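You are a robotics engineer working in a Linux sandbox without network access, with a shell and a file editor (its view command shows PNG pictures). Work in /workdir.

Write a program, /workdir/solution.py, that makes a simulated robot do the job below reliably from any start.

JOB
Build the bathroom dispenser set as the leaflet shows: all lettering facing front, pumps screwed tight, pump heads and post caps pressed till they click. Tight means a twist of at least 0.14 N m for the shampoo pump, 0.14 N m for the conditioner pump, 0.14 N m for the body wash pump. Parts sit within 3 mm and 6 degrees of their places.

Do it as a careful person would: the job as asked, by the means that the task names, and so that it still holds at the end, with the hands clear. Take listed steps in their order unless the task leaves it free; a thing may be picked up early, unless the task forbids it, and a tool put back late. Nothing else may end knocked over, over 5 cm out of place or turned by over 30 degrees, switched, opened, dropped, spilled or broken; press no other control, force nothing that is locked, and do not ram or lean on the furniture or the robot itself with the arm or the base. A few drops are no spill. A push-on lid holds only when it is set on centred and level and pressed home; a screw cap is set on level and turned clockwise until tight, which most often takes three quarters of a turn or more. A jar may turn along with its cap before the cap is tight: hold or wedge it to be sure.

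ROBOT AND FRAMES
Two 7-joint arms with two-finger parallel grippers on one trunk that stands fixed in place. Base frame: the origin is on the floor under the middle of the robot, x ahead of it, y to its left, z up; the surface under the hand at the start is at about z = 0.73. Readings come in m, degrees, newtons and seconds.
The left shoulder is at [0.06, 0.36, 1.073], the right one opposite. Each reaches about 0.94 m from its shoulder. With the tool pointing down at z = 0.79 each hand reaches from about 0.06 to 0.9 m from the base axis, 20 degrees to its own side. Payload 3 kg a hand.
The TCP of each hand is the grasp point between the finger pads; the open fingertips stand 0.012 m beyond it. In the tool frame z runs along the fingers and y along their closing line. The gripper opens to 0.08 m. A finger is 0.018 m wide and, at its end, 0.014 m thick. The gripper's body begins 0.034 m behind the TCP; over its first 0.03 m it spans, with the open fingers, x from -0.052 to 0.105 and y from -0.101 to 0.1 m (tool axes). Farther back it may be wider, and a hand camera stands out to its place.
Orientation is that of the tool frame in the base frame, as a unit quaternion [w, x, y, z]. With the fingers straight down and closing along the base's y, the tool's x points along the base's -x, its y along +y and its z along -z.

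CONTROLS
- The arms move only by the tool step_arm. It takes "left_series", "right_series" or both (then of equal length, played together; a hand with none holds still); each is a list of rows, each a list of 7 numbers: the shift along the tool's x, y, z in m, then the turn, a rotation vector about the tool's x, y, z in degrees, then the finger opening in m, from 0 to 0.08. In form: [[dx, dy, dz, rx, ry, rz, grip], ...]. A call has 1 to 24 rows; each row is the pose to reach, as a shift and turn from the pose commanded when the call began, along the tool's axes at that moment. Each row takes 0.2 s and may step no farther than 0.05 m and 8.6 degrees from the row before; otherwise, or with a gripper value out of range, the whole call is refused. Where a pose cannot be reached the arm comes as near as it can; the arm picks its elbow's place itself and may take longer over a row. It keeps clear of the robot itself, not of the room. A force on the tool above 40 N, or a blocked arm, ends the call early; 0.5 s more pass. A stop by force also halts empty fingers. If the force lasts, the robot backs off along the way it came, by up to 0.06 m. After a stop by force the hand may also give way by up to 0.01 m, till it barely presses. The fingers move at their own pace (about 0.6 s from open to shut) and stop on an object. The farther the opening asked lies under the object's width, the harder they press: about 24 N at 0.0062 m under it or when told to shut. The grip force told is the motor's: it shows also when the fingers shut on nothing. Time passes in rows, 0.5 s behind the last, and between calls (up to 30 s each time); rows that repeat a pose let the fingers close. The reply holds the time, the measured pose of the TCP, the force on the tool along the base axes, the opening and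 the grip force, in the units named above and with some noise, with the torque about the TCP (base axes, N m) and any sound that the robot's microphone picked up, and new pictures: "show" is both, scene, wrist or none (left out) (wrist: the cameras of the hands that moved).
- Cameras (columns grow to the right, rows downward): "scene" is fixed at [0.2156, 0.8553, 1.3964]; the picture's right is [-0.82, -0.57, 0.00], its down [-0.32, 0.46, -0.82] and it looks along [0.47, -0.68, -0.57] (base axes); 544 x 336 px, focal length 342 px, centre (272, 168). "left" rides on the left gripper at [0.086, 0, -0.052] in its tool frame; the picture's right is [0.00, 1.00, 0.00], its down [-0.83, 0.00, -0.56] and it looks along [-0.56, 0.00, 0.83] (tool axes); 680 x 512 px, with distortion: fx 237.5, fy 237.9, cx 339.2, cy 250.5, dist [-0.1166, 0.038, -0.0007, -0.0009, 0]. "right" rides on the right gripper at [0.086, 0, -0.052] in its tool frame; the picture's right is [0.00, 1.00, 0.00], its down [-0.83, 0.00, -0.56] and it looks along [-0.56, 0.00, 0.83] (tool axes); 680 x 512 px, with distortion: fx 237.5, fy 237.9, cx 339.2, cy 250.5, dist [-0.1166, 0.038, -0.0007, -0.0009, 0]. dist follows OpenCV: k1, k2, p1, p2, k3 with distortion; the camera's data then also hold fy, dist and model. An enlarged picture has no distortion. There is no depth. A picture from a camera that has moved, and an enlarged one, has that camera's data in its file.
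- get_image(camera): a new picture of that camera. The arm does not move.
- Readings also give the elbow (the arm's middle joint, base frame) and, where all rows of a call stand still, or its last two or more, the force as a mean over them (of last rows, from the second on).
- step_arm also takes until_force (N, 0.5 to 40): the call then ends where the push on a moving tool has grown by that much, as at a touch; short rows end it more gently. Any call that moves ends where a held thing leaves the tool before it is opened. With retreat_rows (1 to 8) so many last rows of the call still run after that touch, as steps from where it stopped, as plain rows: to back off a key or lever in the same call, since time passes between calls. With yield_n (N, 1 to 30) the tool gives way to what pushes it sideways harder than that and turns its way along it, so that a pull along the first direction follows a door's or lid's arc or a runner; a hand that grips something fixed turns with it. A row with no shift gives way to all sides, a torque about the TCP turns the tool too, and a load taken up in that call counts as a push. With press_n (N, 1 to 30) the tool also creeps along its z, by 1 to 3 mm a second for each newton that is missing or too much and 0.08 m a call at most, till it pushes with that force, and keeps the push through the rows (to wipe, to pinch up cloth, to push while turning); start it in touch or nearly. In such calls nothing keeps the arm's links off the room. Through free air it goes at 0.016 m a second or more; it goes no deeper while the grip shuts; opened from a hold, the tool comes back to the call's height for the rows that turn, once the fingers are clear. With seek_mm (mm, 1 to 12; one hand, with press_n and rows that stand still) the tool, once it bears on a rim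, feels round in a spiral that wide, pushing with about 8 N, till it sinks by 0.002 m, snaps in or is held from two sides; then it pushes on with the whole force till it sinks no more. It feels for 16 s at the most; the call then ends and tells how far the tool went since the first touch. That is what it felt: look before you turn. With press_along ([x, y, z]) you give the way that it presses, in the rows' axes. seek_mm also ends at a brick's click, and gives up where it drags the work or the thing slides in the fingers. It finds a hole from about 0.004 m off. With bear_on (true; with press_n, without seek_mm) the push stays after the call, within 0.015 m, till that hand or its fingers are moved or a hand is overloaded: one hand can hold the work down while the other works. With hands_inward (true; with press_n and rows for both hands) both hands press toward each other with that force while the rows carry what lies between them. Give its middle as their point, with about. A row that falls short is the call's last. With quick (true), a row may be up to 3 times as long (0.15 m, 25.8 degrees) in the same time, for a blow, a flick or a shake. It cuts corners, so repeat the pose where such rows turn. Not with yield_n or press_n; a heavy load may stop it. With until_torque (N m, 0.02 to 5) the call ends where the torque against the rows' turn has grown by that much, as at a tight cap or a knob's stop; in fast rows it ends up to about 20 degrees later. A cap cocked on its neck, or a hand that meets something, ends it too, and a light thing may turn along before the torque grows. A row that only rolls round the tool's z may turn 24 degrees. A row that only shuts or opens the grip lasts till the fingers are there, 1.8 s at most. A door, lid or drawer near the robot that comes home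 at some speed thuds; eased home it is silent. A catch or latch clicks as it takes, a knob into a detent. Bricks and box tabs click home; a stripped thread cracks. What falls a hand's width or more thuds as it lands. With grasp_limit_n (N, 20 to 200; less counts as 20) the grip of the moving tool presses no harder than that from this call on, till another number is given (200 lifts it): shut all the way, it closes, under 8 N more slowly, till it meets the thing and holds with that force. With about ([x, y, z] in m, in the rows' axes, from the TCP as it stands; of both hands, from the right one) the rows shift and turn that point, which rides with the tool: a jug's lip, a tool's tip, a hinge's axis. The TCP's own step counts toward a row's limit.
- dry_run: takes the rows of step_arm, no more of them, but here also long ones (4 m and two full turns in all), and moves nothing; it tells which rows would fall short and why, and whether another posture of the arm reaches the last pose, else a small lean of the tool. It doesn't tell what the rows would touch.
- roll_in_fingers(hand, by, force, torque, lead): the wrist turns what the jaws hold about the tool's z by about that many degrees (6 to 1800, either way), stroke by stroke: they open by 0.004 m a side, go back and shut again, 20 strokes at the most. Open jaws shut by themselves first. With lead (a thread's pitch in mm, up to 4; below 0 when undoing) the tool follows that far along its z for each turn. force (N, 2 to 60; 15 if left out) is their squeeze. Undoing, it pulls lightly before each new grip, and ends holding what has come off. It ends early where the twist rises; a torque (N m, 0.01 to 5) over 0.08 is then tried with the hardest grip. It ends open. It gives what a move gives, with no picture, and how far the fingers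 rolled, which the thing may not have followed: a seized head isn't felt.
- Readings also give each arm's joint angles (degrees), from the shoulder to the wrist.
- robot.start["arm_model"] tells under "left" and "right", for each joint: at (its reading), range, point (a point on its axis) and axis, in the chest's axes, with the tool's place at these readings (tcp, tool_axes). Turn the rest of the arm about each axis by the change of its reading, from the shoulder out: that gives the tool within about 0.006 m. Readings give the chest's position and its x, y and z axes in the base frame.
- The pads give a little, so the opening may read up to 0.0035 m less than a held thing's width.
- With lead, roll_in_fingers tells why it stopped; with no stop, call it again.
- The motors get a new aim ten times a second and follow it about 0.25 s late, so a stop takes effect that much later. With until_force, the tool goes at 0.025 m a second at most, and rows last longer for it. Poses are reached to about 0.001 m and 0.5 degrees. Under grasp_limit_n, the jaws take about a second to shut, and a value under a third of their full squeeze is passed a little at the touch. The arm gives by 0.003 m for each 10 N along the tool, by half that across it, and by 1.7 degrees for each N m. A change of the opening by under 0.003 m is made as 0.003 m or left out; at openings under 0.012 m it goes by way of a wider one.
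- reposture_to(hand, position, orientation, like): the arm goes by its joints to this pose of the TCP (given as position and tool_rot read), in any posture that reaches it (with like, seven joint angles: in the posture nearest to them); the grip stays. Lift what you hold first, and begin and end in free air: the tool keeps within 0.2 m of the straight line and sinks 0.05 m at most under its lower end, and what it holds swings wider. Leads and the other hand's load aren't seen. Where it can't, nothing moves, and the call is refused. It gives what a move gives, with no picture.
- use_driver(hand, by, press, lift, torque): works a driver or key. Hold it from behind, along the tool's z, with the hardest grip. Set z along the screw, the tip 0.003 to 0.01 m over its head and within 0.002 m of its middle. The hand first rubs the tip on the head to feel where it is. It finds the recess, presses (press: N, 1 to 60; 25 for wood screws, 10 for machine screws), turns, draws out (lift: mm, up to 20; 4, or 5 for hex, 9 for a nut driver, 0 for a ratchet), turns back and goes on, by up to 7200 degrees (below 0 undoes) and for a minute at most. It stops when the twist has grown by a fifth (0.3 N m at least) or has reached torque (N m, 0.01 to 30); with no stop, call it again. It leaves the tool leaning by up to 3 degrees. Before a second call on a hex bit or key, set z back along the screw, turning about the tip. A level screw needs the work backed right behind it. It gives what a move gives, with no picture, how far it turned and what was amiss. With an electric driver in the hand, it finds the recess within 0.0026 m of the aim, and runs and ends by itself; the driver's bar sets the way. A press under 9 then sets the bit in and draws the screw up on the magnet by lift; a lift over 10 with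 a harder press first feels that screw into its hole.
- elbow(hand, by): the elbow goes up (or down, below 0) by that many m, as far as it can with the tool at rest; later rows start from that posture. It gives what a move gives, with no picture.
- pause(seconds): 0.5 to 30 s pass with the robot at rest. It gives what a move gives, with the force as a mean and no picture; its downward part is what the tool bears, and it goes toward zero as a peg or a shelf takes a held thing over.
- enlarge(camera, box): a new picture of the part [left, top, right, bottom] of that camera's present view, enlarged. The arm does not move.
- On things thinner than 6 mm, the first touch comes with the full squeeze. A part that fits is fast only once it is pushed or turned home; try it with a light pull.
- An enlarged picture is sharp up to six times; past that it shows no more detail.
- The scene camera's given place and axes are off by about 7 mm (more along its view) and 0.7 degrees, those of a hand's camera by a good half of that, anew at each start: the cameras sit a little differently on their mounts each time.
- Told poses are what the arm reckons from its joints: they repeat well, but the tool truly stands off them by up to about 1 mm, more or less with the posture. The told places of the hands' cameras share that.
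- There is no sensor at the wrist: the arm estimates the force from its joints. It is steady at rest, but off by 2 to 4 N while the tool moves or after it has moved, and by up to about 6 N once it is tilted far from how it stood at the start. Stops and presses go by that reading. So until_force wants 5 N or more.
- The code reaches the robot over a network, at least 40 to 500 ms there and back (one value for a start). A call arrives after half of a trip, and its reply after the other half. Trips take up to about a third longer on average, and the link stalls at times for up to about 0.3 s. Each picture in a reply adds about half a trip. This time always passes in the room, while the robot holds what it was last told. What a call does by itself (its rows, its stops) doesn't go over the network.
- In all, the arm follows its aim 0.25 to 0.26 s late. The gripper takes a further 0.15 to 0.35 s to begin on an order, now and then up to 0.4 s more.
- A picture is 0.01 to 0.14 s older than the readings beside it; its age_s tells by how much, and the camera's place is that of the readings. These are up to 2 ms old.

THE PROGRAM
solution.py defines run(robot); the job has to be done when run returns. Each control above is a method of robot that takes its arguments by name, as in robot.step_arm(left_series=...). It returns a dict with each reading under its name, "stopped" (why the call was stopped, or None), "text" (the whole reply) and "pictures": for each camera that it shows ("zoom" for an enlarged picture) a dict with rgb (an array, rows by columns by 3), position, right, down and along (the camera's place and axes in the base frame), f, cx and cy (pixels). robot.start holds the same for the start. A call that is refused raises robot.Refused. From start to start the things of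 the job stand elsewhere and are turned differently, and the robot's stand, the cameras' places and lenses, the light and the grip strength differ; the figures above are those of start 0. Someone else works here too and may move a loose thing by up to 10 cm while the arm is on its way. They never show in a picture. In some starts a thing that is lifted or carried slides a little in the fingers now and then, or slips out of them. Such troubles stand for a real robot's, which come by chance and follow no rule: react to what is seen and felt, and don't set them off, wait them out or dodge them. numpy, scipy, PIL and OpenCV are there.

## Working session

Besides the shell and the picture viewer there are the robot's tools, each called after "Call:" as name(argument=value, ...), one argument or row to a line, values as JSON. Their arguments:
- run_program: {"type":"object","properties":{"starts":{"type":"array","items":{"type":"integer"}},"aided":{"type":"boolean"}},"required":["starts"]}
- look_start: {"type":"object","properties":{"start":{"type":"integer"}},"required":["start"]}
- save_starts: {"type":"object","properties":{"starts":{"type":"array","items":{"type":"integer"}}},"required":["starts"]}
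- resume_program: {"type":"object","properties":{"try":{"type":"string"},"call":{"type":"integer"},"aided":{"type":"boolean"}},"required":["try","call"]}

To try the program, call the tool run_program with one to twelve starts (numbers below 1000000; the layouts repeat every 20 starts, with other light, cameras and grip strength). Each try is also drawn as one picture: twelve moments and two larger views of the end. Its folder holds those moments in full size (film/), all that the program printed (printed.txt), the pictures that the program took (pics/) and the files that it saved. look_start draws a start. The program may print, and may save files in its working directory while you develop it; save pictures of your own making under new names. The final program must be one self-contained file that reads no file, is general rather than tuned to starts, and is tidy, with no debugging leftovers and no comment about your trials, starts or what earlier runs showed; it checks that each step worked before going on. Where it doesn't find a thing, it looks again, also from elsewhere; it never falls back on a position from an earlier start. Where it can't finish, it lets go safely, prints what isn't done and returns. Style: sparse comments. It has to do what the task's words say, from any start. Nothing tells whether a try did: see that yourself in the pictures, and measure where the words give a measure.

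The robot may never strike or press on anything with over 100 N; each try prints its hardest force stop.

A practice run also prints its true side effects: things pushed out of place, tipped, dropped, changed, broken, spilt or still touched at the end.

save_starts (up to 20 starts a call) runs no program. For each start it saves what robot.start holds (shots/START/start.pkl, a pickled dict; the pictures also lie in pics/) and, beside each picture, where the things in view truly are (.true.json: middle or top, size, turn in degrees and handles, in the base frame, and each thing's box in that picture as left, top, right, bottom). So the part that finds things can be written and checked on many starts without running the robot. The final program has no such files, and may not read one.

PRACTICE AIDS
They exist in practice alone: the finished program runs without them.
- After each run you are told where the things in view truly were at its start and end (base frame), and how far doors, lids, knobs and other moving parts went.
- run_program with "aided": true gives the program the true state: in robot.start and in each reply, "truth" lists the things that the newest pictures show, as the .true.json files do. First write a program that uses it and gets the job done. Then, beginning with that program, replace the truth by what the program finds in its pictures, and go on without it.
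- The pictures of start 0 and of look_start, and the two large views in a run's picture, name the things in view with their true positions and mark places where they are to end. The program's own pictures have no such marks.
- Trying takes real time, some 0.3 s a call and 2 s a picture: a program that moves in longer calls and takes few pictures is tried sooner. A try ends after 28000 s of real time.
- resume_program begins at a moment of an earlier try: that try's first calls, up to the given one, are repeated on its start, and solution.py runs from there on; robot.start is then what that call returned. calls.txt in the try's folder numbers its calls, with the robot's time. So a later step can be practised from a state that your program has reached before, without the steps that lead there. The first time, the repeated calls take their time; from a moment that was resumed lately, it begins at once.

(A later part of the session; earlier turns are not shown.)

Call:
run_program(
  starts=[10,12,1,9,5,13,6,16,2,3,14,17],
  aided=true,
)

```text
start 10: the program ran to its end; ended at 738 s after 278 calls; force stops 0; side effects: none; picture: runs/032_start10/film.png
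truly, at the start (base frame, m): dispenser stand middle [0.694, -0.049, 0.794], turned 49.0 degrees; shampoo bottle middle [0.728, 0.135, 0.791], turned 118.0 degrees; shampoo name plate middle [0.499, 0.288, 0.748], turned -94.0 degrees; conditioner bottle middle [0.809, 0.246, 0.791], turned 71.0 degrees; conditioner name plate middle [0.493, 0.206, 0.748], turned -94.0 degrees; body wash bottle middle [0.854, 0.354, 0.791], turned -53.0 degrees; body wash name plate middle [0.504, 0.37, 0.748], turned -94.0 degrees; lock bar middle [0.596, 0.279, 0.746], turned -98.0 degrees; shampoo pump middle [0.731, -0.302, 0.806], turned -98.0 degrees; shampoo pump head middle [0.593, -0.422, 0.74], turned -55.0 degrees; conditioner pump middle [0.723, -0.359, 0.806], turned -98.0 degrees; conditioner pump head middle [0.491, -0.234, 0.74], turned -88.0 degrees; body wash pump middle [0.715, -0.416, 0.806], turned -98.0 degrees; body wash pump head middle [0.512, -0.365, 0.74], turned -93.0 degrees; post cap middle [0.57, -0.28, 0.739], turned 82.0 degrees; post cap middle [0.627, -0.241, 0.739], turned -136.0 degrees
truly, at the end (base frame, m): dispenser stand middle [0.542, -0.02, 0.794], turned -90.0 degrees; shampoo bottle middle [0.557, 0.042, 0.803], turned -90.0 degrees; shampoo name plate middle [0.499, 0.288, 0.748], turned -94.0 degrees; conditioner bottle middle [0.557, -0.019, 0.803], turned -90.0 degrees; conditioner name plate middle [0.493, 0.206, 0.748], turned -94.0 degrees; body wash bottle middle [0.656, -0.08, 0.754], turned 101.0 degrees; body wash name plate middle [0.504, 0.37, 0.748], turned -94.0 degrees; lock bar middle [0.596, 0.279, 0.746], turned -98.0 degrees; shampoo pump middle [0.731, -0.302, 0.806], turned -98.0 degrees; shampoo pump head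 middle [0.593, -0.422, 0.74], turned -55.0 degrees; conditioner pump middle [0.723, -0.359, 0.806], turned -98.0 degrees; conditioner pump head middle [0.491, -0.234, 0.74], turned -88.0 degrees; body wash pump middle [0.715, -0.416, 0.806], turned -98.0 degrees; body wash pump head middle [0.512, -0.365, 0.74], turned -93.0 degrees; post cap middle [0.57, -0.28, 0.739], turned 82.0 degrees; post cap middle [0.627, -0.241, 0.739], turned -136.0 degrees
#95 Trouble: the conditioner bottle slipped out of the fingers.
#156 Trouble: the body wash bottle slipped out of the fingers.
#157 MOVED t367 body wash bottle by 6 [0.662, -0.081, 0.756] y-14.0 -> [0.656, -0.08, 0.754] y101.0 tilt 90
#182 Trouble: no way was found to bring the body wash bottle to its place.
#205 Trouble: no way was found to bring the body wash bottle to its place.
#229 Trouble: no way was found to bring the body wash bottle to its place.
#253 Trouble: no way was found to bring the body wash bottle to its place.
#276 Trouble: no way was found to bring the body wash bottle to its place.
#276 GAVE UP no way was found to bring the body wash bottle to its place
#278 NOT PLACED ['body wash bottle', 'lock bar', 'left post cap', 'right post cap', 'shampoo pump', 'conditioner pump', 'body wash pump', 'shampoo pump head', 'condit

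start 12: the program ran to its end; ended at 1950 s after 568 calls; force stops 0; side effects: none; picture: runs/032_start12/film.png
truly, at the start (base frame, m): dispenser stand middle [0.585, 0.122, 0.794], turned -127.0 degrees; shampoo bottle middle [0.789, 0.415, 0.791], turned 56.0 degrees; shampoo name plate middle [0.494, 0.398, 0.748], turned -84.0 degrees; conditioner bottle middle [0.775, 0.242, 0.791], turned 2.0 degrees; conditioner name plate middle [0.502, 0.316, 0.748], turned -84.0 degrees; body wash bottle middle [0.777, 0.117, 0.791], turned -14.0 degrees; body wash name plate middle [0.486, 0.479, 0.748], turned -84.0 degrees; lock bar middle [0.636, 0.435, 0.746], turned -61.0 degrees; shampoo pump middle [0.697, -0.13, 0.806], turned -60.0 degrees; shampoo pump head middle [0.546, -0.273, 0.74], turned -123.0 degrees; conditioner pump middle [0.726, -0.18, 0.806], turned -60.0 degrees; conditioner pump head middle [0.56, -0.09, 0.74], turned -9.0 degrees; body wash pump middle [0.755, -0.23, 0.806], turned -60.0 degrees; body wash pump head middle [0.525, -0.205, 0.74], turned -82.0 degrees; post cap middle [0.529, -0.147, 0.739], turned -61.0 degrees; post cap middle [0.614, -0.085, 0.739], turned 72.0 degrees
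truly, at the end (base frame, m): dispenser stand middle [0.585, 0.122, 0.794], turned -127.0 degrees; shampoo bottle middle [0.635, 0.163, 0.803], turned -127.0 degrees; shampoo name plate middle [0.59, 0.197, 0.756], turned -127.0 degrees; conditioner bottle middle [0.598, 0.112, 0.803], turned -127.0 degrees; conditioner name plate middle [0.552, 0.147, 0.756], turned -127.0 degrees; body wash bottle middle [0.56, 0.064, 0.803], turned -126.0 degrees; body wash name plate middle [0.515, 0.098, 0.756], turned -127.0 degrees; lock bar middle [0.598, 0.113, 0.843], turned -127.0 degrees; shampoo pump middle [0.635, 0.163, 0.828], turned -4.0 degrees; shampoo pump head middle [0.625, 0.169, 0.889], turned -123.0 degrees; conditioner pump middle [0.598, 0.112, 0.828], turned -42.0 degrees; conditioner pump head middle [0.588, 0.12, 0.888], turned -128.0 degrees; body wash pump middle [0.56, 0.064, 0.828], turned -22.0 degrees; body wash pump head middle [0.551, 0.071, 0.889], turned -128.0 degrees; post cap middle [0.662, 0.197, 0.857], turned -80.0 degrees; post cap middle [0.534, 0.028, 0.857], turned 37.0 degrees
#151 Trouble: the left arm fell short by 18 mm and 12 degrees.
#180 MOVED t589 post cap by 60 [0.529, -0.147, 0.739] y-61.0 -> [0.588, -0.137, 0.739] y-63.0 tilt 0
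#182 Trouble: the left post cap is not where it was.
#565 NOT PLACED []

start 1: the program ran to its end; ended at 1133 s after 498 calls; force stops 0; side effects: none; picture: runs/032_start1/film.png
truly, at the start (base frame, m): dispenser stand middle [0.51, -0.096, 0.794], turned 6.0 degrees; shampoo bottle middle [0.659, 0.052, 0.791], turned -39.0 degrees; shampoo name plate middle [0.427, 0.21, 0.748], turned -86.0 degrees; conditioner bottle middle [0.537, 0.399, 0.791], turned 46.0 degrees; conditioner name plate middle [0.432, 0.129, 0.748], turned -86.0 degrees; body wash bottle middle [0.781, 0.188, 0.791], turned 95.0 degrees; body wash name plate middle [0.421, 0.292, 0.748], turned -86.0 degrees; lock bar middle [0.537, 0.171, 0.746], turned -67.0 degrees; shampoo pump middle [0.655, -0.234, 0.806], turned -109.0 degrees; shampoo pump head middle [0.543, -0.295, 0.74], turned -2.0 degrees; conditioner pump middle [0.636, -0.289, 0.806], turned -109.0 degrees; conditioner pump head middle [0.451, -0.202, 0.74], turned -88.0 degrees; body wash pump middle [0.617, -0.343, 0.806], turned -109.0 degrees; body wash pump head middle [0.408, -0.305, 0.74], turned 13.0 degrees; post cap middle [0.51, -0.228, 0.739], turned -58.0 degrees; post cap middle [0.543, -0.366, 0.739], turned -122.0 degrees
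truly, at the end (base frame, m): dispenser stand middle [0.52, -0.061, 0.794], turned -60.0 degrees; shampoo bottle middle [0.504, 0.001, 0.803], turned -59.0 degrees; shampoo name plate middle [0.454, -0.028, 0.756], turned -60.0 degrees; conditioner bottle middle [0.534, -0.053, 0.803], turned -59.0 degrees; conditioner name plate middle [0.485, -0.082, 0.756], turned -60.0 degrees; body wash bottle middle [0.565, -0.107, 0.803], turned -59.0 degrees; body wash name plate middle [0.516, -0.135, 0.756], turned -60.0 degrees; lock bar middle [0.535, -0.053, 0.843], turned -60.0 degrees; shampoo pump middle [0.504, 0.001, 0.828], turned -77.0 degrees; shampoo pump head middle [0.493, -0.005, 0.889], turned -62.0 degrees; conditioner pump middle [0.534, -0.053, 0.828], turned -113.0 degrees; conditioner pump head middle [0.524, -0.059, 0.889], turned -61.0 degrees; body wash pump middle [0.565, -0.107, 0.828], turned -73.0 degrees; body wash pump head middle [0.555, -0.112, 0.889], turned -61.0 degrees; post cap middle [0.587, -0.145, 0.857], turned -77.0 degrees; post cap middle [0.482, 0.039, 0.857], turned -141.0 degrees
#497 NOT PLACED []

start 9: the program did not end by itself; ended at 91 s after 42 calls; force stops 0; side effects: none; picture: runs/032_start9/film.png
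truly, at the start (base frame, m): dispenser stand middle [0.496, 0.065, 0.794], turned -116.0 degrees; shampoo bottle middle [0.744, 0.249, 0.791], turned 21.0 degrees; shampoo name plate middle [0.405, 0.328, 0.748], turned -85.0 degrees; conditioner bottle middle [0.604, 0.265, 0.791], turned 5.0 degrees; conditioner name plate middle [0.411, 0.246, 0.748], turned -85.0 degrees; body wash bottle middle [0.663, 0.494, 0.791], turned 56.0 degrees; body wash name plate middle [0.398, 0.41, 0.748], turned -85.0 degrees; lock bar middle [0.521, 0.361, 0.746], turned -82.0 degrees; shampoo pump middle [0.571, -0.188, 0.806], turned -86.0 degrees; shampoo pump head middle [0.503, -0.327, 0.74], turned -4.0 degrees; conditioner pump middle [0.575, -0.246, 0.806], turned -86.0 degrees; conditioner pump head middle [0.417, -0.164, 0.74], turned 12.0 degrees; body wash pump middle [0.58, -0.304, 0.806], turned -86.0 degrees; body wash pump head middle [0.425, -0.102, 0.74], turned -81.0 degrees; post cap middle [0.474, -0.168, 0.739], turned 32.0 degrees; post cap middle [0.386, -0.254, 0.739], turned -109.0 degrees
truly, at the end (base frame, m): dispenser stand middle [0.496, 0.065, 0.794], turned -116.0 degrees; shampoo bottle middle [0.744, 0.249, 0.791], turned 21.0 degrees; shampoo name plate middle [0.405, 0.328, 0.748], turned -85.0 degrees; conditioner bottle middle [0.604, 0.265, 0.791], turned 5.0 degrees; conditioner name plate middle [0.411, 0.246, 0.748], turned -85.0 degrees; body wash bottle middle [0.663, 0.494, 0.791], turned 56.0 degrees; body wash name plate middle [0.398, 0.41, 0.748], turned -85.0 degrees; lock bar middle [0.521, 0.361, 0.746], turned -82.0 degrees; shampoo pump middle [0.571, -0.188, 0.806], turned -86.0 degrees; shampoo pump head middle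 [0.503, -0.327, 0.74], turned -4.0 degrees; conditioner pump middle [0.575, -0.246, 0.806], turned -86.0 degrees; conditioner pump head middle [0.417, -0.164, 0.74], turned 12.0 degrees; body wash pump middle [0.58, -0.304, 0.806], turned -86.0 degrees; body wash pump head middle [0.425, -0.102, 0.74], turned -81.0 degrees; post cap middle [0.474, -0.168, 0.739], turned 32.0 degrees; post cap middle [0.386, -0.254, 0.739], turned -109.0 degrees

start 5: the program did not end by itself; ended at 94 s after 40 calls; force stops 0; side effects: none; picture: runs/032_start5/film.png
truly, at the start (base frame, m): dispenser stand middle [0.555, 0.075, 0.794], turned -81.0 degrees; shampoo bottle middle [0.679, 0.432, 0.791], turned 131.0 degrees; shampoo name plate middle [0.417, 0.285, 0.748], turned -99.0 degrees; conditioner bottle middle [0.727, 0.548, 0.791], turned -163.0 degrees; conditioner name plate middle [0.405, 0.204, 0.748], turned -99.0 degrees; body wash bottle middle [0.65, 0.336, 0.791], turned -117.0 degrees; body wash name plate middle [0.429, 0.366, 0.748], turned -99.0 degrees; lock bar middle [0.553, 0.376, 0.746], turned -87.0 degrees; shampoo pump middle [0.666, -0.15, 0.806], turned -115.0 degrees; shampoo pump head middle [0.514, -0.167, 0.74], turned -91.0 degrees; conditioner pump middle [0.641, -0.203, 0.806], turned -115.0 degrees; conditioner pump head middle [0.446, -0.124, 0.74], turned -110.0 degrees; body wash pump middle [0.617, -0.255, 0.806], turned -115.0 degrees; body wash pump head middle [0.419, -0.219, 0.74], turned -61.0 degrees; post cap middle [0.536, -0.118, 0.739], turned -7.0 degrees; post cap middle [0.491, -0.252, 0.739], turned -71.0 degrees
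truly, at the end (base frame, m): dispenser stand middle [0.555, 0.075, 0.794], turned -81.0 degrees; shampoo bottle middle [0.679, 0.432, 0.791], turned 131.0 degrees; shampoo name plate middle [0.417, 0.285, 0.748], turned -99.0 degrees; conditioner bottle middle [0.727, 0.548, 0.791], turned -163.0 degrees; conditioner name plate middle [0.405, 0.204, 0.748], turned -99.0 degrees; body wash bottle middle [0.65, 0.336, 0.791], turned -117.0 degrees; body wash name plate middle [0.429, 0.366, 0.748], turned -99.0 degrees; lock bar middle [0.553, 0.376, 0.746], turned -87.0 degrees; shampoo pump middle [0.666, -0.15, 0.806], turned -115.0 degrees; shampoo pump head middle [0.514, -0.167, 0.74], turned -91.0 degrees; conditioner pump middle [0.641, -0.203, 0.806], turned -115.0 degrees; conditioner pump head middle [0.446, -0.124, 0.74], turned -110.0 degrees; body wash pump middle [0.617, -0.255, 0.806], turned -115.0 degrees; body wash pump head middle [0.419, -0.219, 0.74], turned -61.0 degrees; post cap middle [0.536, -0.118, 0.739], turned -7.0 degrees; post cap middle [0.491, -0.252, 0.739], turned -71.0 degrees

start 13: the program ran to its end; ended at 1657 s after 645 calls; force stops 0; side effects: none; picture: runs/032_start13/film.png
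truly, at the start (base frame, m): dispenser stand middle [0.63, -0.087, 0.794], turned -3.0 degrees; shampoo bottle middle [0.755, 0.398, 0.791], turned 138.0 degrees; shampoo name plate middle [0.457, 0.29, 0.748], turned -91.0 degrees; conditioner bottle middle [0.561, 0.094, 0.791], turned 154.0 degrees; conditioner name plate middle [0.456, 0.208, 0.748], turned -91.0 degrees; body wash bottle middle [0.672, 0.234, 0.791], turned 176.0 degrees; body wash name plate middle [0.459, 0.372, 0.748], turned -91.0 degrees; lock bar middle [0.575, 0.306, 0.746], turned -105.0 degrees; shampoo pump middle [0.695, -0.218, 0.806], turned -99.0 degrees; shampoo pump head middle [0.488, -0.347, 0.74], turned -36.0 degrees; conditioner pump middle [0.685, -0.276, 0.806], turned -99.0 degrees; conditioner pump head middle [0.45, -0.181, 0.74], turned -66.0 degrees; body wash pump middle [0.676, -0.333, 0.806], turned -99.0 degrees; body wash pump head middle [0.488, -0.264, 0.74], turned -99.0 degrees; post cap middle [0.592, -0.187, 0.739], turned 11.0 degrees; post cap middle [0.598, -0.24, 0.739], turned -71.0 degrees
truly, at the end (base frame, m): dispenser stand middle [0.539, -0.04, 0.794], turned -50.0 degrees; shampoo bottle middle [0.512, 0.017, 0.803], turned -49.0 degrees; shampoo name plate middle [0.468, -0.021, 0.756], turned -50.0 degrees; conditioner bottle middle [0.552, -0.03, 0.803], turned -49.0 degrees; conditioner name plate middle [0.508, -0.068, 0.756], turned -49.0 degrees; body wash bottle middle [0.592, -0.077, 0.803], turned -48.0 degrees; body wash name plate middle [0.548, -0.114, 0.756], turned -50.0 degrees; lock bar middle [0.552, -0.03, 0.843], turned 131.0 degrees; shampoo pump middle [0.512, 0.017, 0.828], turned -125.0 degrees; shampoo pump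 head middle [0.502, 0.01, 0.889], turned -51.0 degrees; conditioner pump middle [0.552, -0.03, 0.828], turned -85.0 degrees; conditioner pump head middle [0.542, -0.037, 0.889], turned -50.0 degrees; body wash pump middle [0.592, -0.077, 0.828], turned -125.0 degrees; body wash pump head middle [0.583, -0.085, 0.888], turned -51.0 degrees; post cap middle [0.483, 0.051, 0.857], turned 112.0 degrees; post cap middle [0.62, -0.111, 0.857], turned -6.0 degrees
#124 Trouble: the left arm fell short by 77 mm and 0 degrees.
#296 Trouble: the right arm fell short by 3 mm and 4 degrees.
#488 Trouble: the body wash pump head was not gripped.
#644 NOT PLACED []

start 6: the program ran to its end; ended at 1854 s after 675 calls; force stops 0; side effects: none; picture: runs/032_start6/film.png
truly, at the start (base frame, m): dispenser stand middle [0.589, 0.021, 0.794], turned 6.0 degrees; shampoo bottle middle [0.79, 0.411, 0.791], turned 122.0 degrees; shampoo name plate middle [0.45, 0.376, 0.748], turned -97.0 degrees; conditioner bottle middle [0.729, 0.288, 0.791], turned -86.0 degrees; conditioner name plate middle [0.44, 0.294, 0.748], turned -97.0 degrees; body wash bottle middle [0.64, 0.148, 0.791], turned 139.0 degrees; body wash name plate middle [0.46, 0.457, 0.748], turned -97.0 degrees; lock bar middle [0.607, 0.33, 0.746], turned -109.0 degrees; shampoo pump middle [0.628, -0.096, 0.806], turned -88.0 degrees; shampoo pump head middle [0.455, -0.305, 0.74], turned -80.0 degrees; conditioner pump middle [0.63, -0.154, 0.806], turned -88.0 degrees; conditioner pump head middle [0.475, -0.156, 0.74], turned 174.0 degrees; body wash pump middle [0.632, -0.212, 0.806], turned -88.0 degrees; body wash pump head middle [0.49, -0.237, 0.74], turned -96.0 degrees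; post cap middle [0.459, -0.102, 0.739], turned 125.0 degrees; post cap middle [0.567, -0.15, 0.739], turned -68.0 degrees
truly, at the end (base frame, m): dispenser stand middle [0.48, 0.06, 0.794], turned -90.0 degrees; shampoo bottle middle [0.495, 0.122, 0.803], turned -89.0 degrees; shampoo name plate middle [0.438, 0.121, 0.756], turned -90.0 degrees; conditioner bottle middle [0.496, 0.06, 0.803], turned -89.0 degrees; conditioner name plate middle [0.438, 0.059, 0.756], turned -90.0 degrees; body wash bottle middle [0.496, -0.002, 0.803], turned -89.0 degrees; body wash name plate middle [0.439, -0.003, 0.756], turned -90.0 degrees; lock bar middle [0.496, 0.06, 0.843], turned 90.0 degrees; shampoo pump middle [0.495, 0.122, 0.828], turned -46.0 degrees; shampoo pump head middle [0.483, 0.122, 0.889], turned -91.0 degrees; conditioner pump middle [0.496, 0.06, 0.828], turned -85.0 degrees; conditioner pump head middle [0.484, 0.06, 0.889], turned -90.0 degrees; body wash pump middle [0.496, -0.002, 0.828], turned -105.0 degrees; body wash pump head middle [0.484, -0.002, 0.888], turned -91.0 degrees; post cap middle [0.495, 0.166, 0.857], turned 118.0 degrees; post cap middle [0.496, -0.046, 0.857], turned -41.0 degrees
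#196 Trouble: the right arm fell short by 60 mm and 6 degrees.
#230 Trouble: no way was found to bring the left post cap to its place.
#253 Trouble: no way was found to bring the left post cap to its place.
#673 NOT PLACED []

start 16: the program ran to its end; ended at 817 s after 305 calls; force stops 0; side effects: none; picture: runs/032_start16/film.png
truly, at the start (base frame, m): dispenser stand middle [0.522, -0.154, 0.794], turned -17.0 degrees; shampoo bottle middle [0.615, 0.36, 0.791], turned 66.0 degrees; shampoo name plate middle [0.402, 0.215, 0.748], turned -73.0 degrees; conditioner bottle middle [0.599, 0.249, 0.791], turned 19.0 degrees; conditioner name plate middle [0.425, 0.136, 0.748], turned -73.0 degrees; body wash bottle middle [0.396, -0.023, 0.791], turned 105.0 degrees; body wash name plate middle [0.378, 0.293, 0.748], turned -73.0 degrees; lock bar middle [0.542, 0.081, 0.746], turned -83.0 degrees; shampoo pump middle [0.561, -0.318, 0.806], turned -79.0 degrees; shampoo pump head middle [0.396, -0.48, 0.74], turned -97.0 degrees; conditioner pump middle [0.571, -0.375, 0.806], turned -79.0 degrees; conditioner pump head middle [0.363, -0.304, 0.74], turned -114.0 degrees; body wash pump middle [0.582, -0.432, 0.806], turned -79.0 degrees; body wash pump head middle [0.396, -0.421, 0.74], turned -64.0 degrees; post cap middle [0.483, -0.366, 0.739], turned -105.0 degrees; post cap middle [0.416, -0.338, 0.739], turned -87.0 degrees
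truly, at the end (base frame, m): dispenser stand middle [0.459, -0.101, 0.794], turned -70.0 degrees; shampoo bottle middle [0.453, -0.036, 0.803], turned -70.0 degrees; shampoo name plate middle [0.401, 0.215, 0.748], turned -73.0 degrees; conditioner bottle middle [0.475, -0.095, 0.803], turned -70.0 degrees; conditioner name plate middle [0.425, 0.136, 0.748], turned -73.0 degrees; body wash bottle middle [0.416, 0.281, 0.774], turned -5.0 degrees; body wash name plate middle [0.376, 0.293, 0.748], turned -73.0 degrees; lock bar middle [0.542, 0.081, 0.746], turned -83.0 degrees; shampoo pump middle [0.561, -0.318, 0.806], turned -79.0 degrees; shampoo pump head middle [0.396, -0.48, 0.74], turned -97.0 degrees; conditioner pump middle [0.571, -0.375, 0.806], turned -79.0 degrees; conditioner pump head middle [0.363, -0.304, 0.74], turned -114.0 degrees; body wash pump middle [0.582, -0.432, 0.806], turned -79.0 degrees; body wash pump head middle [0.396, -0.421, 0.74], turned -64.0 degrees; post cap middle [0.483, -0.366, 0.739], turned -105.0 degrees; post cap middle [0.416, -0.338, 0.739], turned -87.0 degrees
#64 Trouble: the left arm fell short by 100 mm and 34 degrees.
#169 MOVED t432 body wash name plate by 2 [0.378, 0.293, 0.748] y-73.0 -> [0.376, 0.293, 0.748] y-73.0 tilt 13
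#169 Trouble: the body wash bottle slipped out of the fingers.
#196 Trouble: the body wash bottle is not where it was.
#224 Trouble: the body wash bottle is not where it was.
#251 Trouble: the body wash bottle is not where it was.
#277 Trouble: the body wash bottle is not where it was.
#303 Trouble: the body wash bottle is not where it was.
#303 GAVE UP the body wash bottle is not where it was
#305 NOT PLACED ['body wash bottle', 'lock bar', 'left post cap', 'right post cap', 'shampoo pump', 'conditioner pump', 'body wash pump', 'shampoo pump head', 'condit

start 2: the program ran to its end; ended at 1849 s after 685 calls; force stops 0; side effects: none; picture: runs/032_start2/film.png
truly, at the start (base frame, m): dispenser stand middle [0.622, 0.021, 0.794], turned -159.0 degrees; shampoo bottle middle [0.676, 0.456, 0.791], turned 9.0 degrees; shampoo name plate middle [0.504, 0.432, 0.748], turned -98.0 degrees; conditioner bottle middle [0.497, 0.161, 0.791], turned 43.0 degrees; conditioner name plate middle [0.493, 0.35, 0.748], turned -98.0 degrees; body wash bottle middle [0.821, 0.374, 0.791], turned -16.0 degrees; body wash name plate middle [0.515, 0.513, 0.748], turned -98.0 degrees; lock bar middle [0.592, 0.389, 0.746], turned -100.0 degrees; shampoo pump middle [0.694, -0.165, 0.806], turned -107.0 degrees; shampoo pump head middle [0.559, -0.323, 0.74], turned -114.0 degrees; conditioner pump middle [0.677, -0.221, 0.806], turned -107.0 degrees; conditioner pump head middle [0.473, -0.102, 0.74], turned -84.0 degrees; body wash pump middle [0.661, -0.276, 0.806], turned -107.0 degrees; body wash pump head middle [0.434, -0.204, 0.74], turned -169.0 degrees; post cap middle [0.55, -0.156, 0.739], turned -106.0 degrees; post cap middle [0.547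, -0.245, 0.739], turned -60.0 degrees
truly, at the end (base frame, m): dispenser stand middle [0.6, 0.04, 0.794], turned -100.0 degrees; shampoo bottle middle [0.627, 0.098, 0.803], turned -100.0 degrees; shampoo name plate middle [0.57, 0.109, 0.756], turned -100.0 degrees; conditioner bottle middle [0.616, 0.038, 0.803], turned -100.0 degrees; conditioner name plate middle [0.559, 0.047, 0.756], turned -101.0 degrees; body wash bottle middle [0.604, -0.024, 0.803], turned -100.0 degrees; body wash name plate middle [0.548, -0.014, 0.756], turned -100.0 degrees; lock bar middle [0.616, 0.037, 0.843], turned 80.0 degrees; shampoo pump middle [0.627, 0.098, 0.827], turned -81.0 degrees; shampoo pump head middle [0.615, 0.1, 0.889], turned -100.0 degrees; conditioner pump middle [0.616, 0.038, 0.827], turned -102.0 degrees; conditioner pump head middle [0.604, 0.04, 0.889], turned -101.0 degrees; body wash pump middle [0.604, -0.024, 0.827], turned -141.0 degrees; body wash pump head middle [0.593, -0.022, 0.889], turned -100.0 degrees; post cap middle [0.596, -0.067, 0.857], turned -135.0 degrees; post cap middle [0.634, 0.141, 0.857], turned -78.0 degrees
#117 Trouble: the left arm fell short by 32 mm and 6 degrees.
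#210 Trouble: the right arm fell short by 88 mm and 8 degrees.
#575 Trouble: the shampoo name plate does not sit in its place.
#684 NOT PLACED []

start 3: the program ran to its end; ended at 1244 s after 535 calls; force stops 0; side effects: none; picture: runs/032_start3/film.png
truly, at the start (base frame, m): dispenser stand middle [0.675, -0.168, 0.794], turned -176.0 degrees; shampoo bottle middle [0.701, 0.277, 0.791], turned -95.0 degrees; shampoo name plate middle [0.505, 0.208, 0.748], turned -80.0 degrees; conditioner bottle middle [0.63, -0.004, 0.791], turned 37.0 degrees; conditioner name plate middle [0.519, 0.127, 0.748], turned -80.0 degrees; body wash bottle middle [0.638, 0.375, 0.791], turned 130.0 degrees; body wash name plate middle [0.491, 0.289, 0.748], turned -80.0 degrees; lock bar middle [0.6, 0.165, 0.746], turned -91.0 degrees; shampoo pump middle [0.758, -0.325, 0.806], turned -125.0 degrees; shampoo pump head middle [0.567, -0.478, 0.74], turned -71.0 degrees; conditioner pump middle [0.725, -0.373, 0.806], turned -125.0 degrees; conditioner pump head middle [0.545, -0.284, 0.74], turned -70.0 degrees; body wash pump middle [0.691, -0.42, 0.806], turned -125.0 degrees; body wash pump head middle [0.512, -0.382, 0.74], turned -86.0 degrees; post cap middle [0.605, -0.276, 0.739], turned -88.0 degrees; post cap middle [0.588, -0.422, 0.739], turned 90.0 degrees
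truly, at the end (base frame, m): dispenser stand middle [0.68, -0.119, 0.794], turned -130.0 degrees; shampoo bottle middle [0.733, -0.082, 0.803], turned -130.0 degrees; shampoo name plate middle [0.688, -0.046, 0.756], turned -130.0 degrees; conditioner bottle middle [0.692, -0.13, 0.803], turned -129.0 degrees; conditioner name plate middle [0.649, -0.092, 0.756], turned -130.0 degrees; body wash bottle middle [0.652, -0.177, 0.803], turned -129.0 degrees; body wash name plate middle [0.608, -0.14, 0.756], turned -131.0 degrees; lock bar middle [0.692, -0.129, 0.843], turned -130.0 degrees; shampoo pump middle [0.733, -0.082, 0.827], turned -90.0 degrees; shampoo pump head middle [0.724, -0.074, 0.889], turned -132.0 degrees; conditioner pump middle [0.692, -0.13, 0.828], turned -108.0 degrees; conditioner pump head middle [0.683, -0.122, 0.889], turned -131.0 degrees; body wash pump middle [0.652, -0.177, 0.827], turned -150.0 degrees; body wash pump head middle [0.643, -0.169, 0.889], turned -131.0 degrees; post cap middle [0.624, -0.211, 0.857], turned -160.0 degrees; post cap middle [0.761, -0.049, 0.857], turned -82.0 degrees
#63 Trouble: the left arm fell short by 68 mm and 6 degrees.
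#535 NOT PLACED []

start 14: the program ran to its end; ended at 1108 s after 480 calls; force stops 0; side effects: none; picture: runs/032_start14/film.png
truly, at the start (base frame, m): dispenser stand middle [0.676, 0.006, 0.794], turned 171.0 degrees; shampoo bottle middle [0.817, 0.156, 0.791], turned -176.0 degrees; shampoo name plate middle [0.563, 0.341, 0.748], turned -100.0 degrees; conditioner bottle middle [0.643, 0.507, 0.791], turned -25.0 degrees; conditioner name plate middle [0.548, 0.26, 0.748], turned -100.0 degrees; body wash bottle middle [0.794, 0.453, 0.791], turned 116.0 degrees; body wash name plate middle [0.577, 0.422, 0.748], turned -100.0 degrees; lock bar middle [0.702, 0.262, 0.746], turned -65.0 degrees; shampoo pump middle [0.807, -0.195, 0.806], turned -119.0 degrees; shampoo pump head middle [0.66, -0.346, 0.74], turned -119.0 degrees; conditioner pump middle [0.779, -0.246, 0.806], turned -119.0 degrees; conditioner pump head middle [0.651, -0.138, 0.74], turned -112.0 degrees; body wash pump middle [0.751, -0.297, 0.806], turned -119.0 degrees; body wash pump head middle [0.561, -0.24, 0.74], turned 78.0 degrees; post cap middle [0.575, -0.142, 0.739], turned 96.0 degrees; post cap middle [0.628, -0.27, 0.739], turned -104.0 degrees
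truly, at the end (base frame, m): dispenser stand middle [0.559, 0.042, 0.794], turned -90.0 degrees; shampoo bottle middle [0.576, 0.104, 0.803], turned -89.0 degrees; shampoo name plate middle [0.518, 0.104, 0.756], turned -90.0 degrees; conditioner bottle middle [0.576, 0.042, 0.803], turned -89.0 degrees; conditioner name plate middle [0.518, 0.041, 0.756], turned -90.0 degrees; body wash bottle middle [0.575, -0.02, 0.803], turned -89.0 degrees; body wash name plate middle [0.518, -0.02, 0.756], turned -90.0 degrees; lock bar middle [0.575, 0.042, 0.843], turned -90.0 degrees; shampoo pump middle [0.576, 0.104, 0.827], turned -150.0 degrees; shampoo pump head middle [0.564, 0.104, 0.889], turned -90.0 degrees; conditioner pump middle [0.576, 0.042, 0.828], turned -106.0 degrees; conditioner pump head middle [0.564, 0.042, 0.889], turned -89.0 degrees; body wash pump middle [0.575, -0.02, 0.828], turned -85.0 degrees; body wash pump head middle [0.563, -0.02, 0.889], turned -91.0 degrees; post cap middle [0.575, -0.064, 0.857], turned 53.0 degrees; post cap middle [0.575, 0.148, 0.857], turned -120.0 degrees
#480 NOT PLACED []

start 17: the program ran to its end; ended at 1395 s after 373 calls; force stops 0; side effects: none; picture: runs/032_start17/film.png
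truly, at the start (base frame, m): dispenser stand middle [0.57, 0.105, 0.794], turned 105.0 degrees; shampoo bottle middle [0.687, 0.283, 0.791], turned 55.0 degrees; shampoo name plate middle [0.447, 0.371, 0.748], turned -89.0 degrees; conditioner bottle middle [0.453, 0.547, 0.791], turned 146.0 degrees; conditioner name plate middle [0.448, 0.289, 0.748], turned -89.0 degrees; body wash bottle middle [0.676, 0.373, 0.791], turned -142.0 degrees; body wash name plate middle [0.445, 0.453, 0.748], turned -89.0 degrees; lock bar middle [0.546, 0.438, 0.746], turned -100.0 degrees; shampoo pump middle [0.617, -0.098, 0.806], turned -100.0 degrees; shampoo pump head middle [0.484, -0.294, 0.74], turned -146.0 degrees; conditioner pump middle [0.606, -0.155, 0.806], turned -100.0 degrees; conditioner pump head middle [0.405, -0.073, 0.74], turned 155.0 degrees; body wash pump middle [0.596, -0.212, 0.806], turned -100.0 degrees; body wash pump head middle [0.45, -0.22, 0.74], turned -116.0 degrees; post cap middle [0.419, -0.151, 0.739], turned -88.0 degrees; post cap middle [0.53, -0.196, 0.739], turned -71.0 degrees
truly, at the end (base frame, m): dispenser stand middle [0.54, 0.081, 0.794], turned -120.0 degrees; shampoo bottle middle [0.648, 0.09, 0.767], turned -121.0 degrees; shampoo name plate middle [0.447, 0.371, 0.748], turned -89.0 degrees; conditioner bottle middle [0.453, 0.547, 0.791], turned 146.0 degrees; conditioner name plate middle [0.448, 0.289, 0.748], turned -89.0 degrees; body wash bottle middle [0.676, 0.373, 0.791], turned -142.0 degrees; body wash name plate middle [0.445, 0.453, 0.748], turned -89.0 degrees; lock bar middle [0.546, 0.438, 0.746], turned -100.0 degrees; shampoo pump middle [0.617, -0.098, 0.806], turned -100.0 degrees; shampoo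 pump head middle [0.484, -0.294, 0.74], turned -146.0 degrees; conditioner pump middle [0.606, -0.155, 0.806], turned -100.0 degrees; conditioner pump head middle [0.405, -0.073, 0.74], turned 155.0 degrees; body wash pump middle [0.596, -0.212, 0.806], turned -100.0 degrees; body wash pump head middle [0.45, -0.22, 0.74], turned -116.0 degrees; post cap middle [0.419, -0.151, 0.739], turned -88.0 degrees; post cap middle [0.53, -0.196, 0.739], turned -71.0 degrees
#71 Trouble: the shampoo bottle slipped out of the fingers.
#72 MOVED t207 shampoo bottle by 20 [0.634, 0.098, 0.778] y-120.0 -> [0.648, 0.09, 0.767] y-121.0 tilt 76
#142 Trouble: the shampoo bottle was not found.
#210 Trouble: the shampoo bottle was not found.
#279 Trouble: the shampoo bottle was not found.
#347 Trouble: the shampoo bottle was not found.
#371 Trouble: no way was found to bring the shampoo bottle to its place.
#371 GAVE UP no way was found to bring the shampoo bottle to its place
#373 NOT PLACED ['shampoo bottle', 'conditioner bottle', 'body wash bottle', 'lock bar', 'left post cap', 'right post cap', 'shampoo pump', 'conditioner pump', 'body
```

```bash
cd /workdir; ls dev runs | head -150; cat /tmp/r0.txt | tail -70; wc -l dev/p*_*.py
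```

```text
dev:
CAL.pkl
L0.pkl
LEAF.pkl
_r.py
b.sh
build.sh
dv.py
ed.py
hook.py
lay.py
m.py
old
p0_head.py
p1_fit.py
p2_parts.py
p3_arm.py
p4_scene.py
p5_bench.py
p6_plan.py
p7_job.py
sh.py
shares.py
snap.sh
t1.py
t10.py
t11.py
t12.py
t13.py
t14.py
t14f.py
t15.py
t16.py
t17.py
t18.py
t19.py
t2.py
t20.py
t21.py
t22.py
t23.py
t24.py
t25.py
t26.py
t27.py
t28.py
t29.py
t3.py
t30.py
t31.py
t4.py
t40.py
t41.py
t42.py
t43.py
t44.py
t45.py
t46.py
t5.py
t50.py
t51.py
t52.py
t53.py
t54.py
t55.py
t56.py
t57.py
t58.py
t6.py
t7.py
t8.py
x1.py
x10.py
x11.py
x12.py
x13.py
x2.py
x3.py
x4.py
x5.py
x6.py
x7.py
x8.py
x9.py
x_base.py

runs:
002_start0
003_start0
004_start0
005_start0
006_start0
007_start0
008_start0
009_start0
010_start10
010_start16
011_start0
011_start1
011_start14
011_start15
011_start18
011_start3
011_start6
011_start8
011_start9
012_start15
013_start0
014_start19
015_start19
016_start19
017_start19
018_start19
019_start19
020_start19
021_start19
022_start19
023_start19
024_start0
024_start1
024_start2
024_start3
025_start0
025_start1
025_start2
025_start3
026_start0
027_start1
027_start10
027_start11
027_start12
027_start13
027_start16
027_start4
027_start5
027_start6
027_start7
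027_start8
027_start9
028_start9
029_start9
030_start0
031_start0
032_start1
032_start10
032_start12
032_start13
032_start14
032_start16
  -> 0.5 (520.00 -40.00 730.00 yaw -80.00 tilt 0.00) left lift 15 4.8
   l0.00 l0.10 l0.00 l0.03 r0.00 r0.00 r0.01 r0.01 r0.01 r0.00 r0.00 r0.00 l1.00C l1.00C r0.54 7.7
38 (665.90 47.59 730.00 yaw -121.55 tilt 0.00)
  -> 0.5 (580.00 20.00 730.00 yaw -90.00 tilt 0.00) left lift 15 194.8
   l0.06 FAIL(conditioner bottle) l0.17 l0.01 r0.00 r0.95 r0.01 r0.01 r0.01 r0.00 r0.00 r0.00 l0.15 l0.15 l0.00 214.9
39 (685.92 20.74 730.00 yaw 119.30 tilt 0.00)
  aside conditioner bottle (740.00 240.00 730.00 yaw 0.00 tilt 0.00)
  aside body wash bottle (620.00 -330.00 730.00 yaw 0.00 tilt 0.00)
  -> 0.5 (560.00 0.00 730.00 yaw -80.00 tilt 0.00) right lift 15 76.5
   l0.00 l0.00 r0.00 l0.01 r0.00 r0.59 r0.01 r0.01 r0.01 r0.15 r0.00 r0.00 l1.00C l0.15 r0.02 81.5
40 (526.96 62.64 730.00 yaw 144.47 tilt 0.00)
  -> 0.5 (500.00 80.00 730.00 yaw -90.00 tilt 0.00) left lift 15 49.9
   l0.00 l0.00 l0.00 l0.01 r0.55 r0.00 r0.01 r0.01 r0.01 r0.00 r0.50 r0.00 l1.38C l1.01C l1.55C 55.7
41 (601.01 -4.10 730.00 yaw -60.28 tilt 0.00)
  -> 0.5 (580.00 20.00 730.00 yaw -80.00 tilt 0.00) left lift 15 6.7
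   l0.00 l0.00 l0.38 l0.01 r0.00 r0.56 r0.01 r0.01 r0.01 r0.00 r0.00 r0.00 l1.00C l1.00C l0.00 14.4
42 (521.75 -166.80 730.00 yaw -63.51 tilt 0.00)
  -> 0.5 (520.00 -80.00 730.00 yaw -80.00 tilt 0.00) right lift 15 6.2
   l0.00 l0.00 l0.00 l0.02 r0.00 r0.00 r0.01 r0.01 r0.01 r0.00 r0.15 r0.00 r0.07 l1.26C r0.00 13.4
43 (678.67 -137.78 730.00 yaw -36.88 tilt 0.00)
  -> 1.7 (580.00 -60.00 730.00 yaw -70.00 tilt 0.00) right lift 15 23.2
   l0.00 l0.00 l0.00 l0.01 r0.00 r0.00 r0.01 r0.01 r0.01 r0.15 r0.00 r0.00 l0.15 l1.00C l0.00 26.8
44 (569.03 24.90 730.00 yaw -5.09 tilt 0.00)
  -> 0.5 (540.00 40.00 730.00 yaw -50.00 tilt 0.00) left lift 15 4.5
   l0.00 l0.00 l0.00 l0.01 r0.56 r0.00 r0.01 r0.01 r0.01 r0.00 r0.00 r0.00 l1.00C l1.00C l0.15 9.7
45 (489.66 119.53 730.00 yaw -3.79 tilt 0.00)
  -> 0.5 (520.00 120.00 730.00 yaw -60.00 tilt 0.00) left lift 15 33.9
   l0.00 l0.00 l0.10 l0.01 r0.21 r0.00 r0.01 r0.01 r0.01 r0.00 r0.15 r0.00 l1.23C l0.00 l2.08C 39.4
46 (669.27 -80.57 730.00 yaw -37.13 tilt 0.00)
  -> 0.5 (660.00 -60.00 730.00 yaw -70.00 tilt 0.00) right lift 15 16.1
   l0.09 l0.66 l0.40 l0.01 r0.00 r0.00 r0.01 r0.01 r0.01 r0.00 r0.00 r0.00 l0.00 l0.15 l0.00 23.6
47 (434.96 -101.49 730.00 yaw 90.34 tilt 0.00)
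  -> 1.1 (440.00 -80.00 730.00 yaw -120.00 tilt 0.00) left lift 15 36.1
   l0.00 l0.00 l0.00 l0.01 r0.00 r0.00 r0.01 r0.01 r0.01 r0.00 r0.39 r0.00 r0.11 l1.49C l0.00 41.2
48 (741.74 32.89 730.00 yaw -105.98 tilt 0.00)
  -> 1.8 (580.00 80.00 730.00 yaw -90.00 tilt 0.00) left lift 15 12.7
   l0.35 l0.00 l0.30 l0.01 r0.12 r0.00 r0.43 r0.01 r0.01 r0.00 r0.22 r0.00 l0.00 l0.00 l0.00 16.3
49 (659.74 -107.92 730.00 yaw 63.53 tilt 0.00)
  -> 0.7 (680.00 -100.00 730.00 yaw -80.00 tilt 0.00) right lift 15 36.1
   l0.00 l0.38 l0.75 l0.82 r0.00 r0.55 r0.01 r0.01 r0.01 r0.00 r0.00 r0.00 l0.00 l0.00 l0.00 40.5
50 (676.64 14.02 730.00 yaw 17.01 tilt 0.00)
  -> 0.5 (580.00 80.00 730.00 yaw -70.00 tilt 0.00) left lift 15 54.3
   [2.2 via 2.2] l0.00 l0.00 l0.00 l0.01 r0.00 r0.00 r0.01 r0.01 r0.01 r0.15 r0.50 r0.00 l1.00C l1.00C l1.00C 125.5
51 (643.17 -126.30 730.00 yaw 179.14 tilt 0.00)
  -> 0.5 (580.00 -60.00 730.00 yaw -100.00 tilt 0.00) left lift 15 4.7
   l0.00 l0.10 l0.34 l0.01 r0.00 r0.00 r0.01 r0.01 r0.01 r0.00 r0.00 r0.00 l0.15 l0.15 r0.00 8.3
52 (606.67 -26.08 730.00 yaw 99.65 tilt 0.00)
  -> 0.9 (560.00 0.00 730.00 yaw -70.00 tilt 0.00) right lift 15 12.1
   l0.00 l0.00 l0.00 l0.01 r0.55 r0.00 r0.01 r0.01 r0.01 r0.00 r0.00 r0.00 l1.00C l1.00C r0.03 15.7
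53 (686.40 109.88 730.00 yaw -155.09 tilt 0.00)
  -> 0.5 (540.00 0.00 730.00 yaw -90.00 tilt 0.00) left lift 15 3.0
   l0.00 l0.00 l0.00 l0.01 r0.56 r0.00 r0.01 r0.01 r0.01 r0.50 r0.00 r0.00 l0.00 l0.00 l0.00 9.4
54 (577.04 74.17 730.00 yaw -161.12 tilt 0.00)
  -> 0.5 (577.04 74.17 730.00 yaw -161.12 tilt 0.00) left lift 15 16.5
   l0.00 l0.00 l0.00 l0.01 l0.00 r0.55 r0.01 r0.07 r0.01 l0.00 r0.15 l0.00 l0.00 l1.00C l0.00 23.5
55 (628.86 -94.58 730.00 yaw -100.17 tilt 0.00)
  -> 0.5 (540.00 -40.00 730.00 yaw -90.00 tilt 0.00) right lift 15 5.9
   l0.10 l0.00 l0.03 l0.01 r0.97 r0.00 r0.01 r0.01 r0.01 r0.15 r0.00 r0.00 l1.00C l1.00C r0.06 12.4
56 (598.83 100.84 730.00 yaw 23.86 tilt 0.00)
  -> 0.5 (520.00 40.00 730.00 yaw -90.00 tilt 0.00) left lift 15 3.5
   l0.00 l0.00 l0.00 l0.01 r0.00 r0.36 r0.01 r0.01 r0.01 r0.00 r0.15 r0.00 l1.00C l1.00C r0.85 7.6
57 (509.49 -142.28 730.00 yaw 178.48 tilt 0.00)
  -> 0.5 (520.00 -100.00 730.00 yaw -90.00 tilt 0.00) left lift 15 3.2
   l0.00 l0.00 l0.00 l0.01 r0.00 r0.00 r0.01 r0.01 r0.01 r0.87 r0.00 r0.00 r0.82 l1.50C r0.00 6.5
58 (652.38 -105.18 730.00 yaw -7.97 tilt 0.00)
  -> 0.5 (700.00 -60.00 730.00 yaw -90.00 tilt 0.00) right lift 15 15.0
   l0.00 r0.00 l1.19 l0.62 r0.30 r0.00 r0.03 r0.01 r0.01 r0.00 r0.00 r0.00 l0.00 l0.15 l0.00 17.9
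59 (633.07 99.71 730.00 yaw -126.77 tilt 0.00)
  -> 0.5 (540.00 20.00 730.00 yaw -90.00 tilt 0.00) left lift 15 9.8
   l0.10 l0.10 l0.01 l0.01 r0.00 r0.00 r0.01 r0.01 r0.01 r0.15 r0.15 l1.38 l0.00 l0.15 l0.00 12.1
   89 dev/p0_head.py
  305 dev/p1_fit.py
   77 dev/p2_parts.py
  266 dev/p3_arm.py
  277 dev/p4_scene.py
  342 dev/p5_bench.py
  174 dev/p6_plan.py
  395 dev/p7_job.py
 1925 total
```

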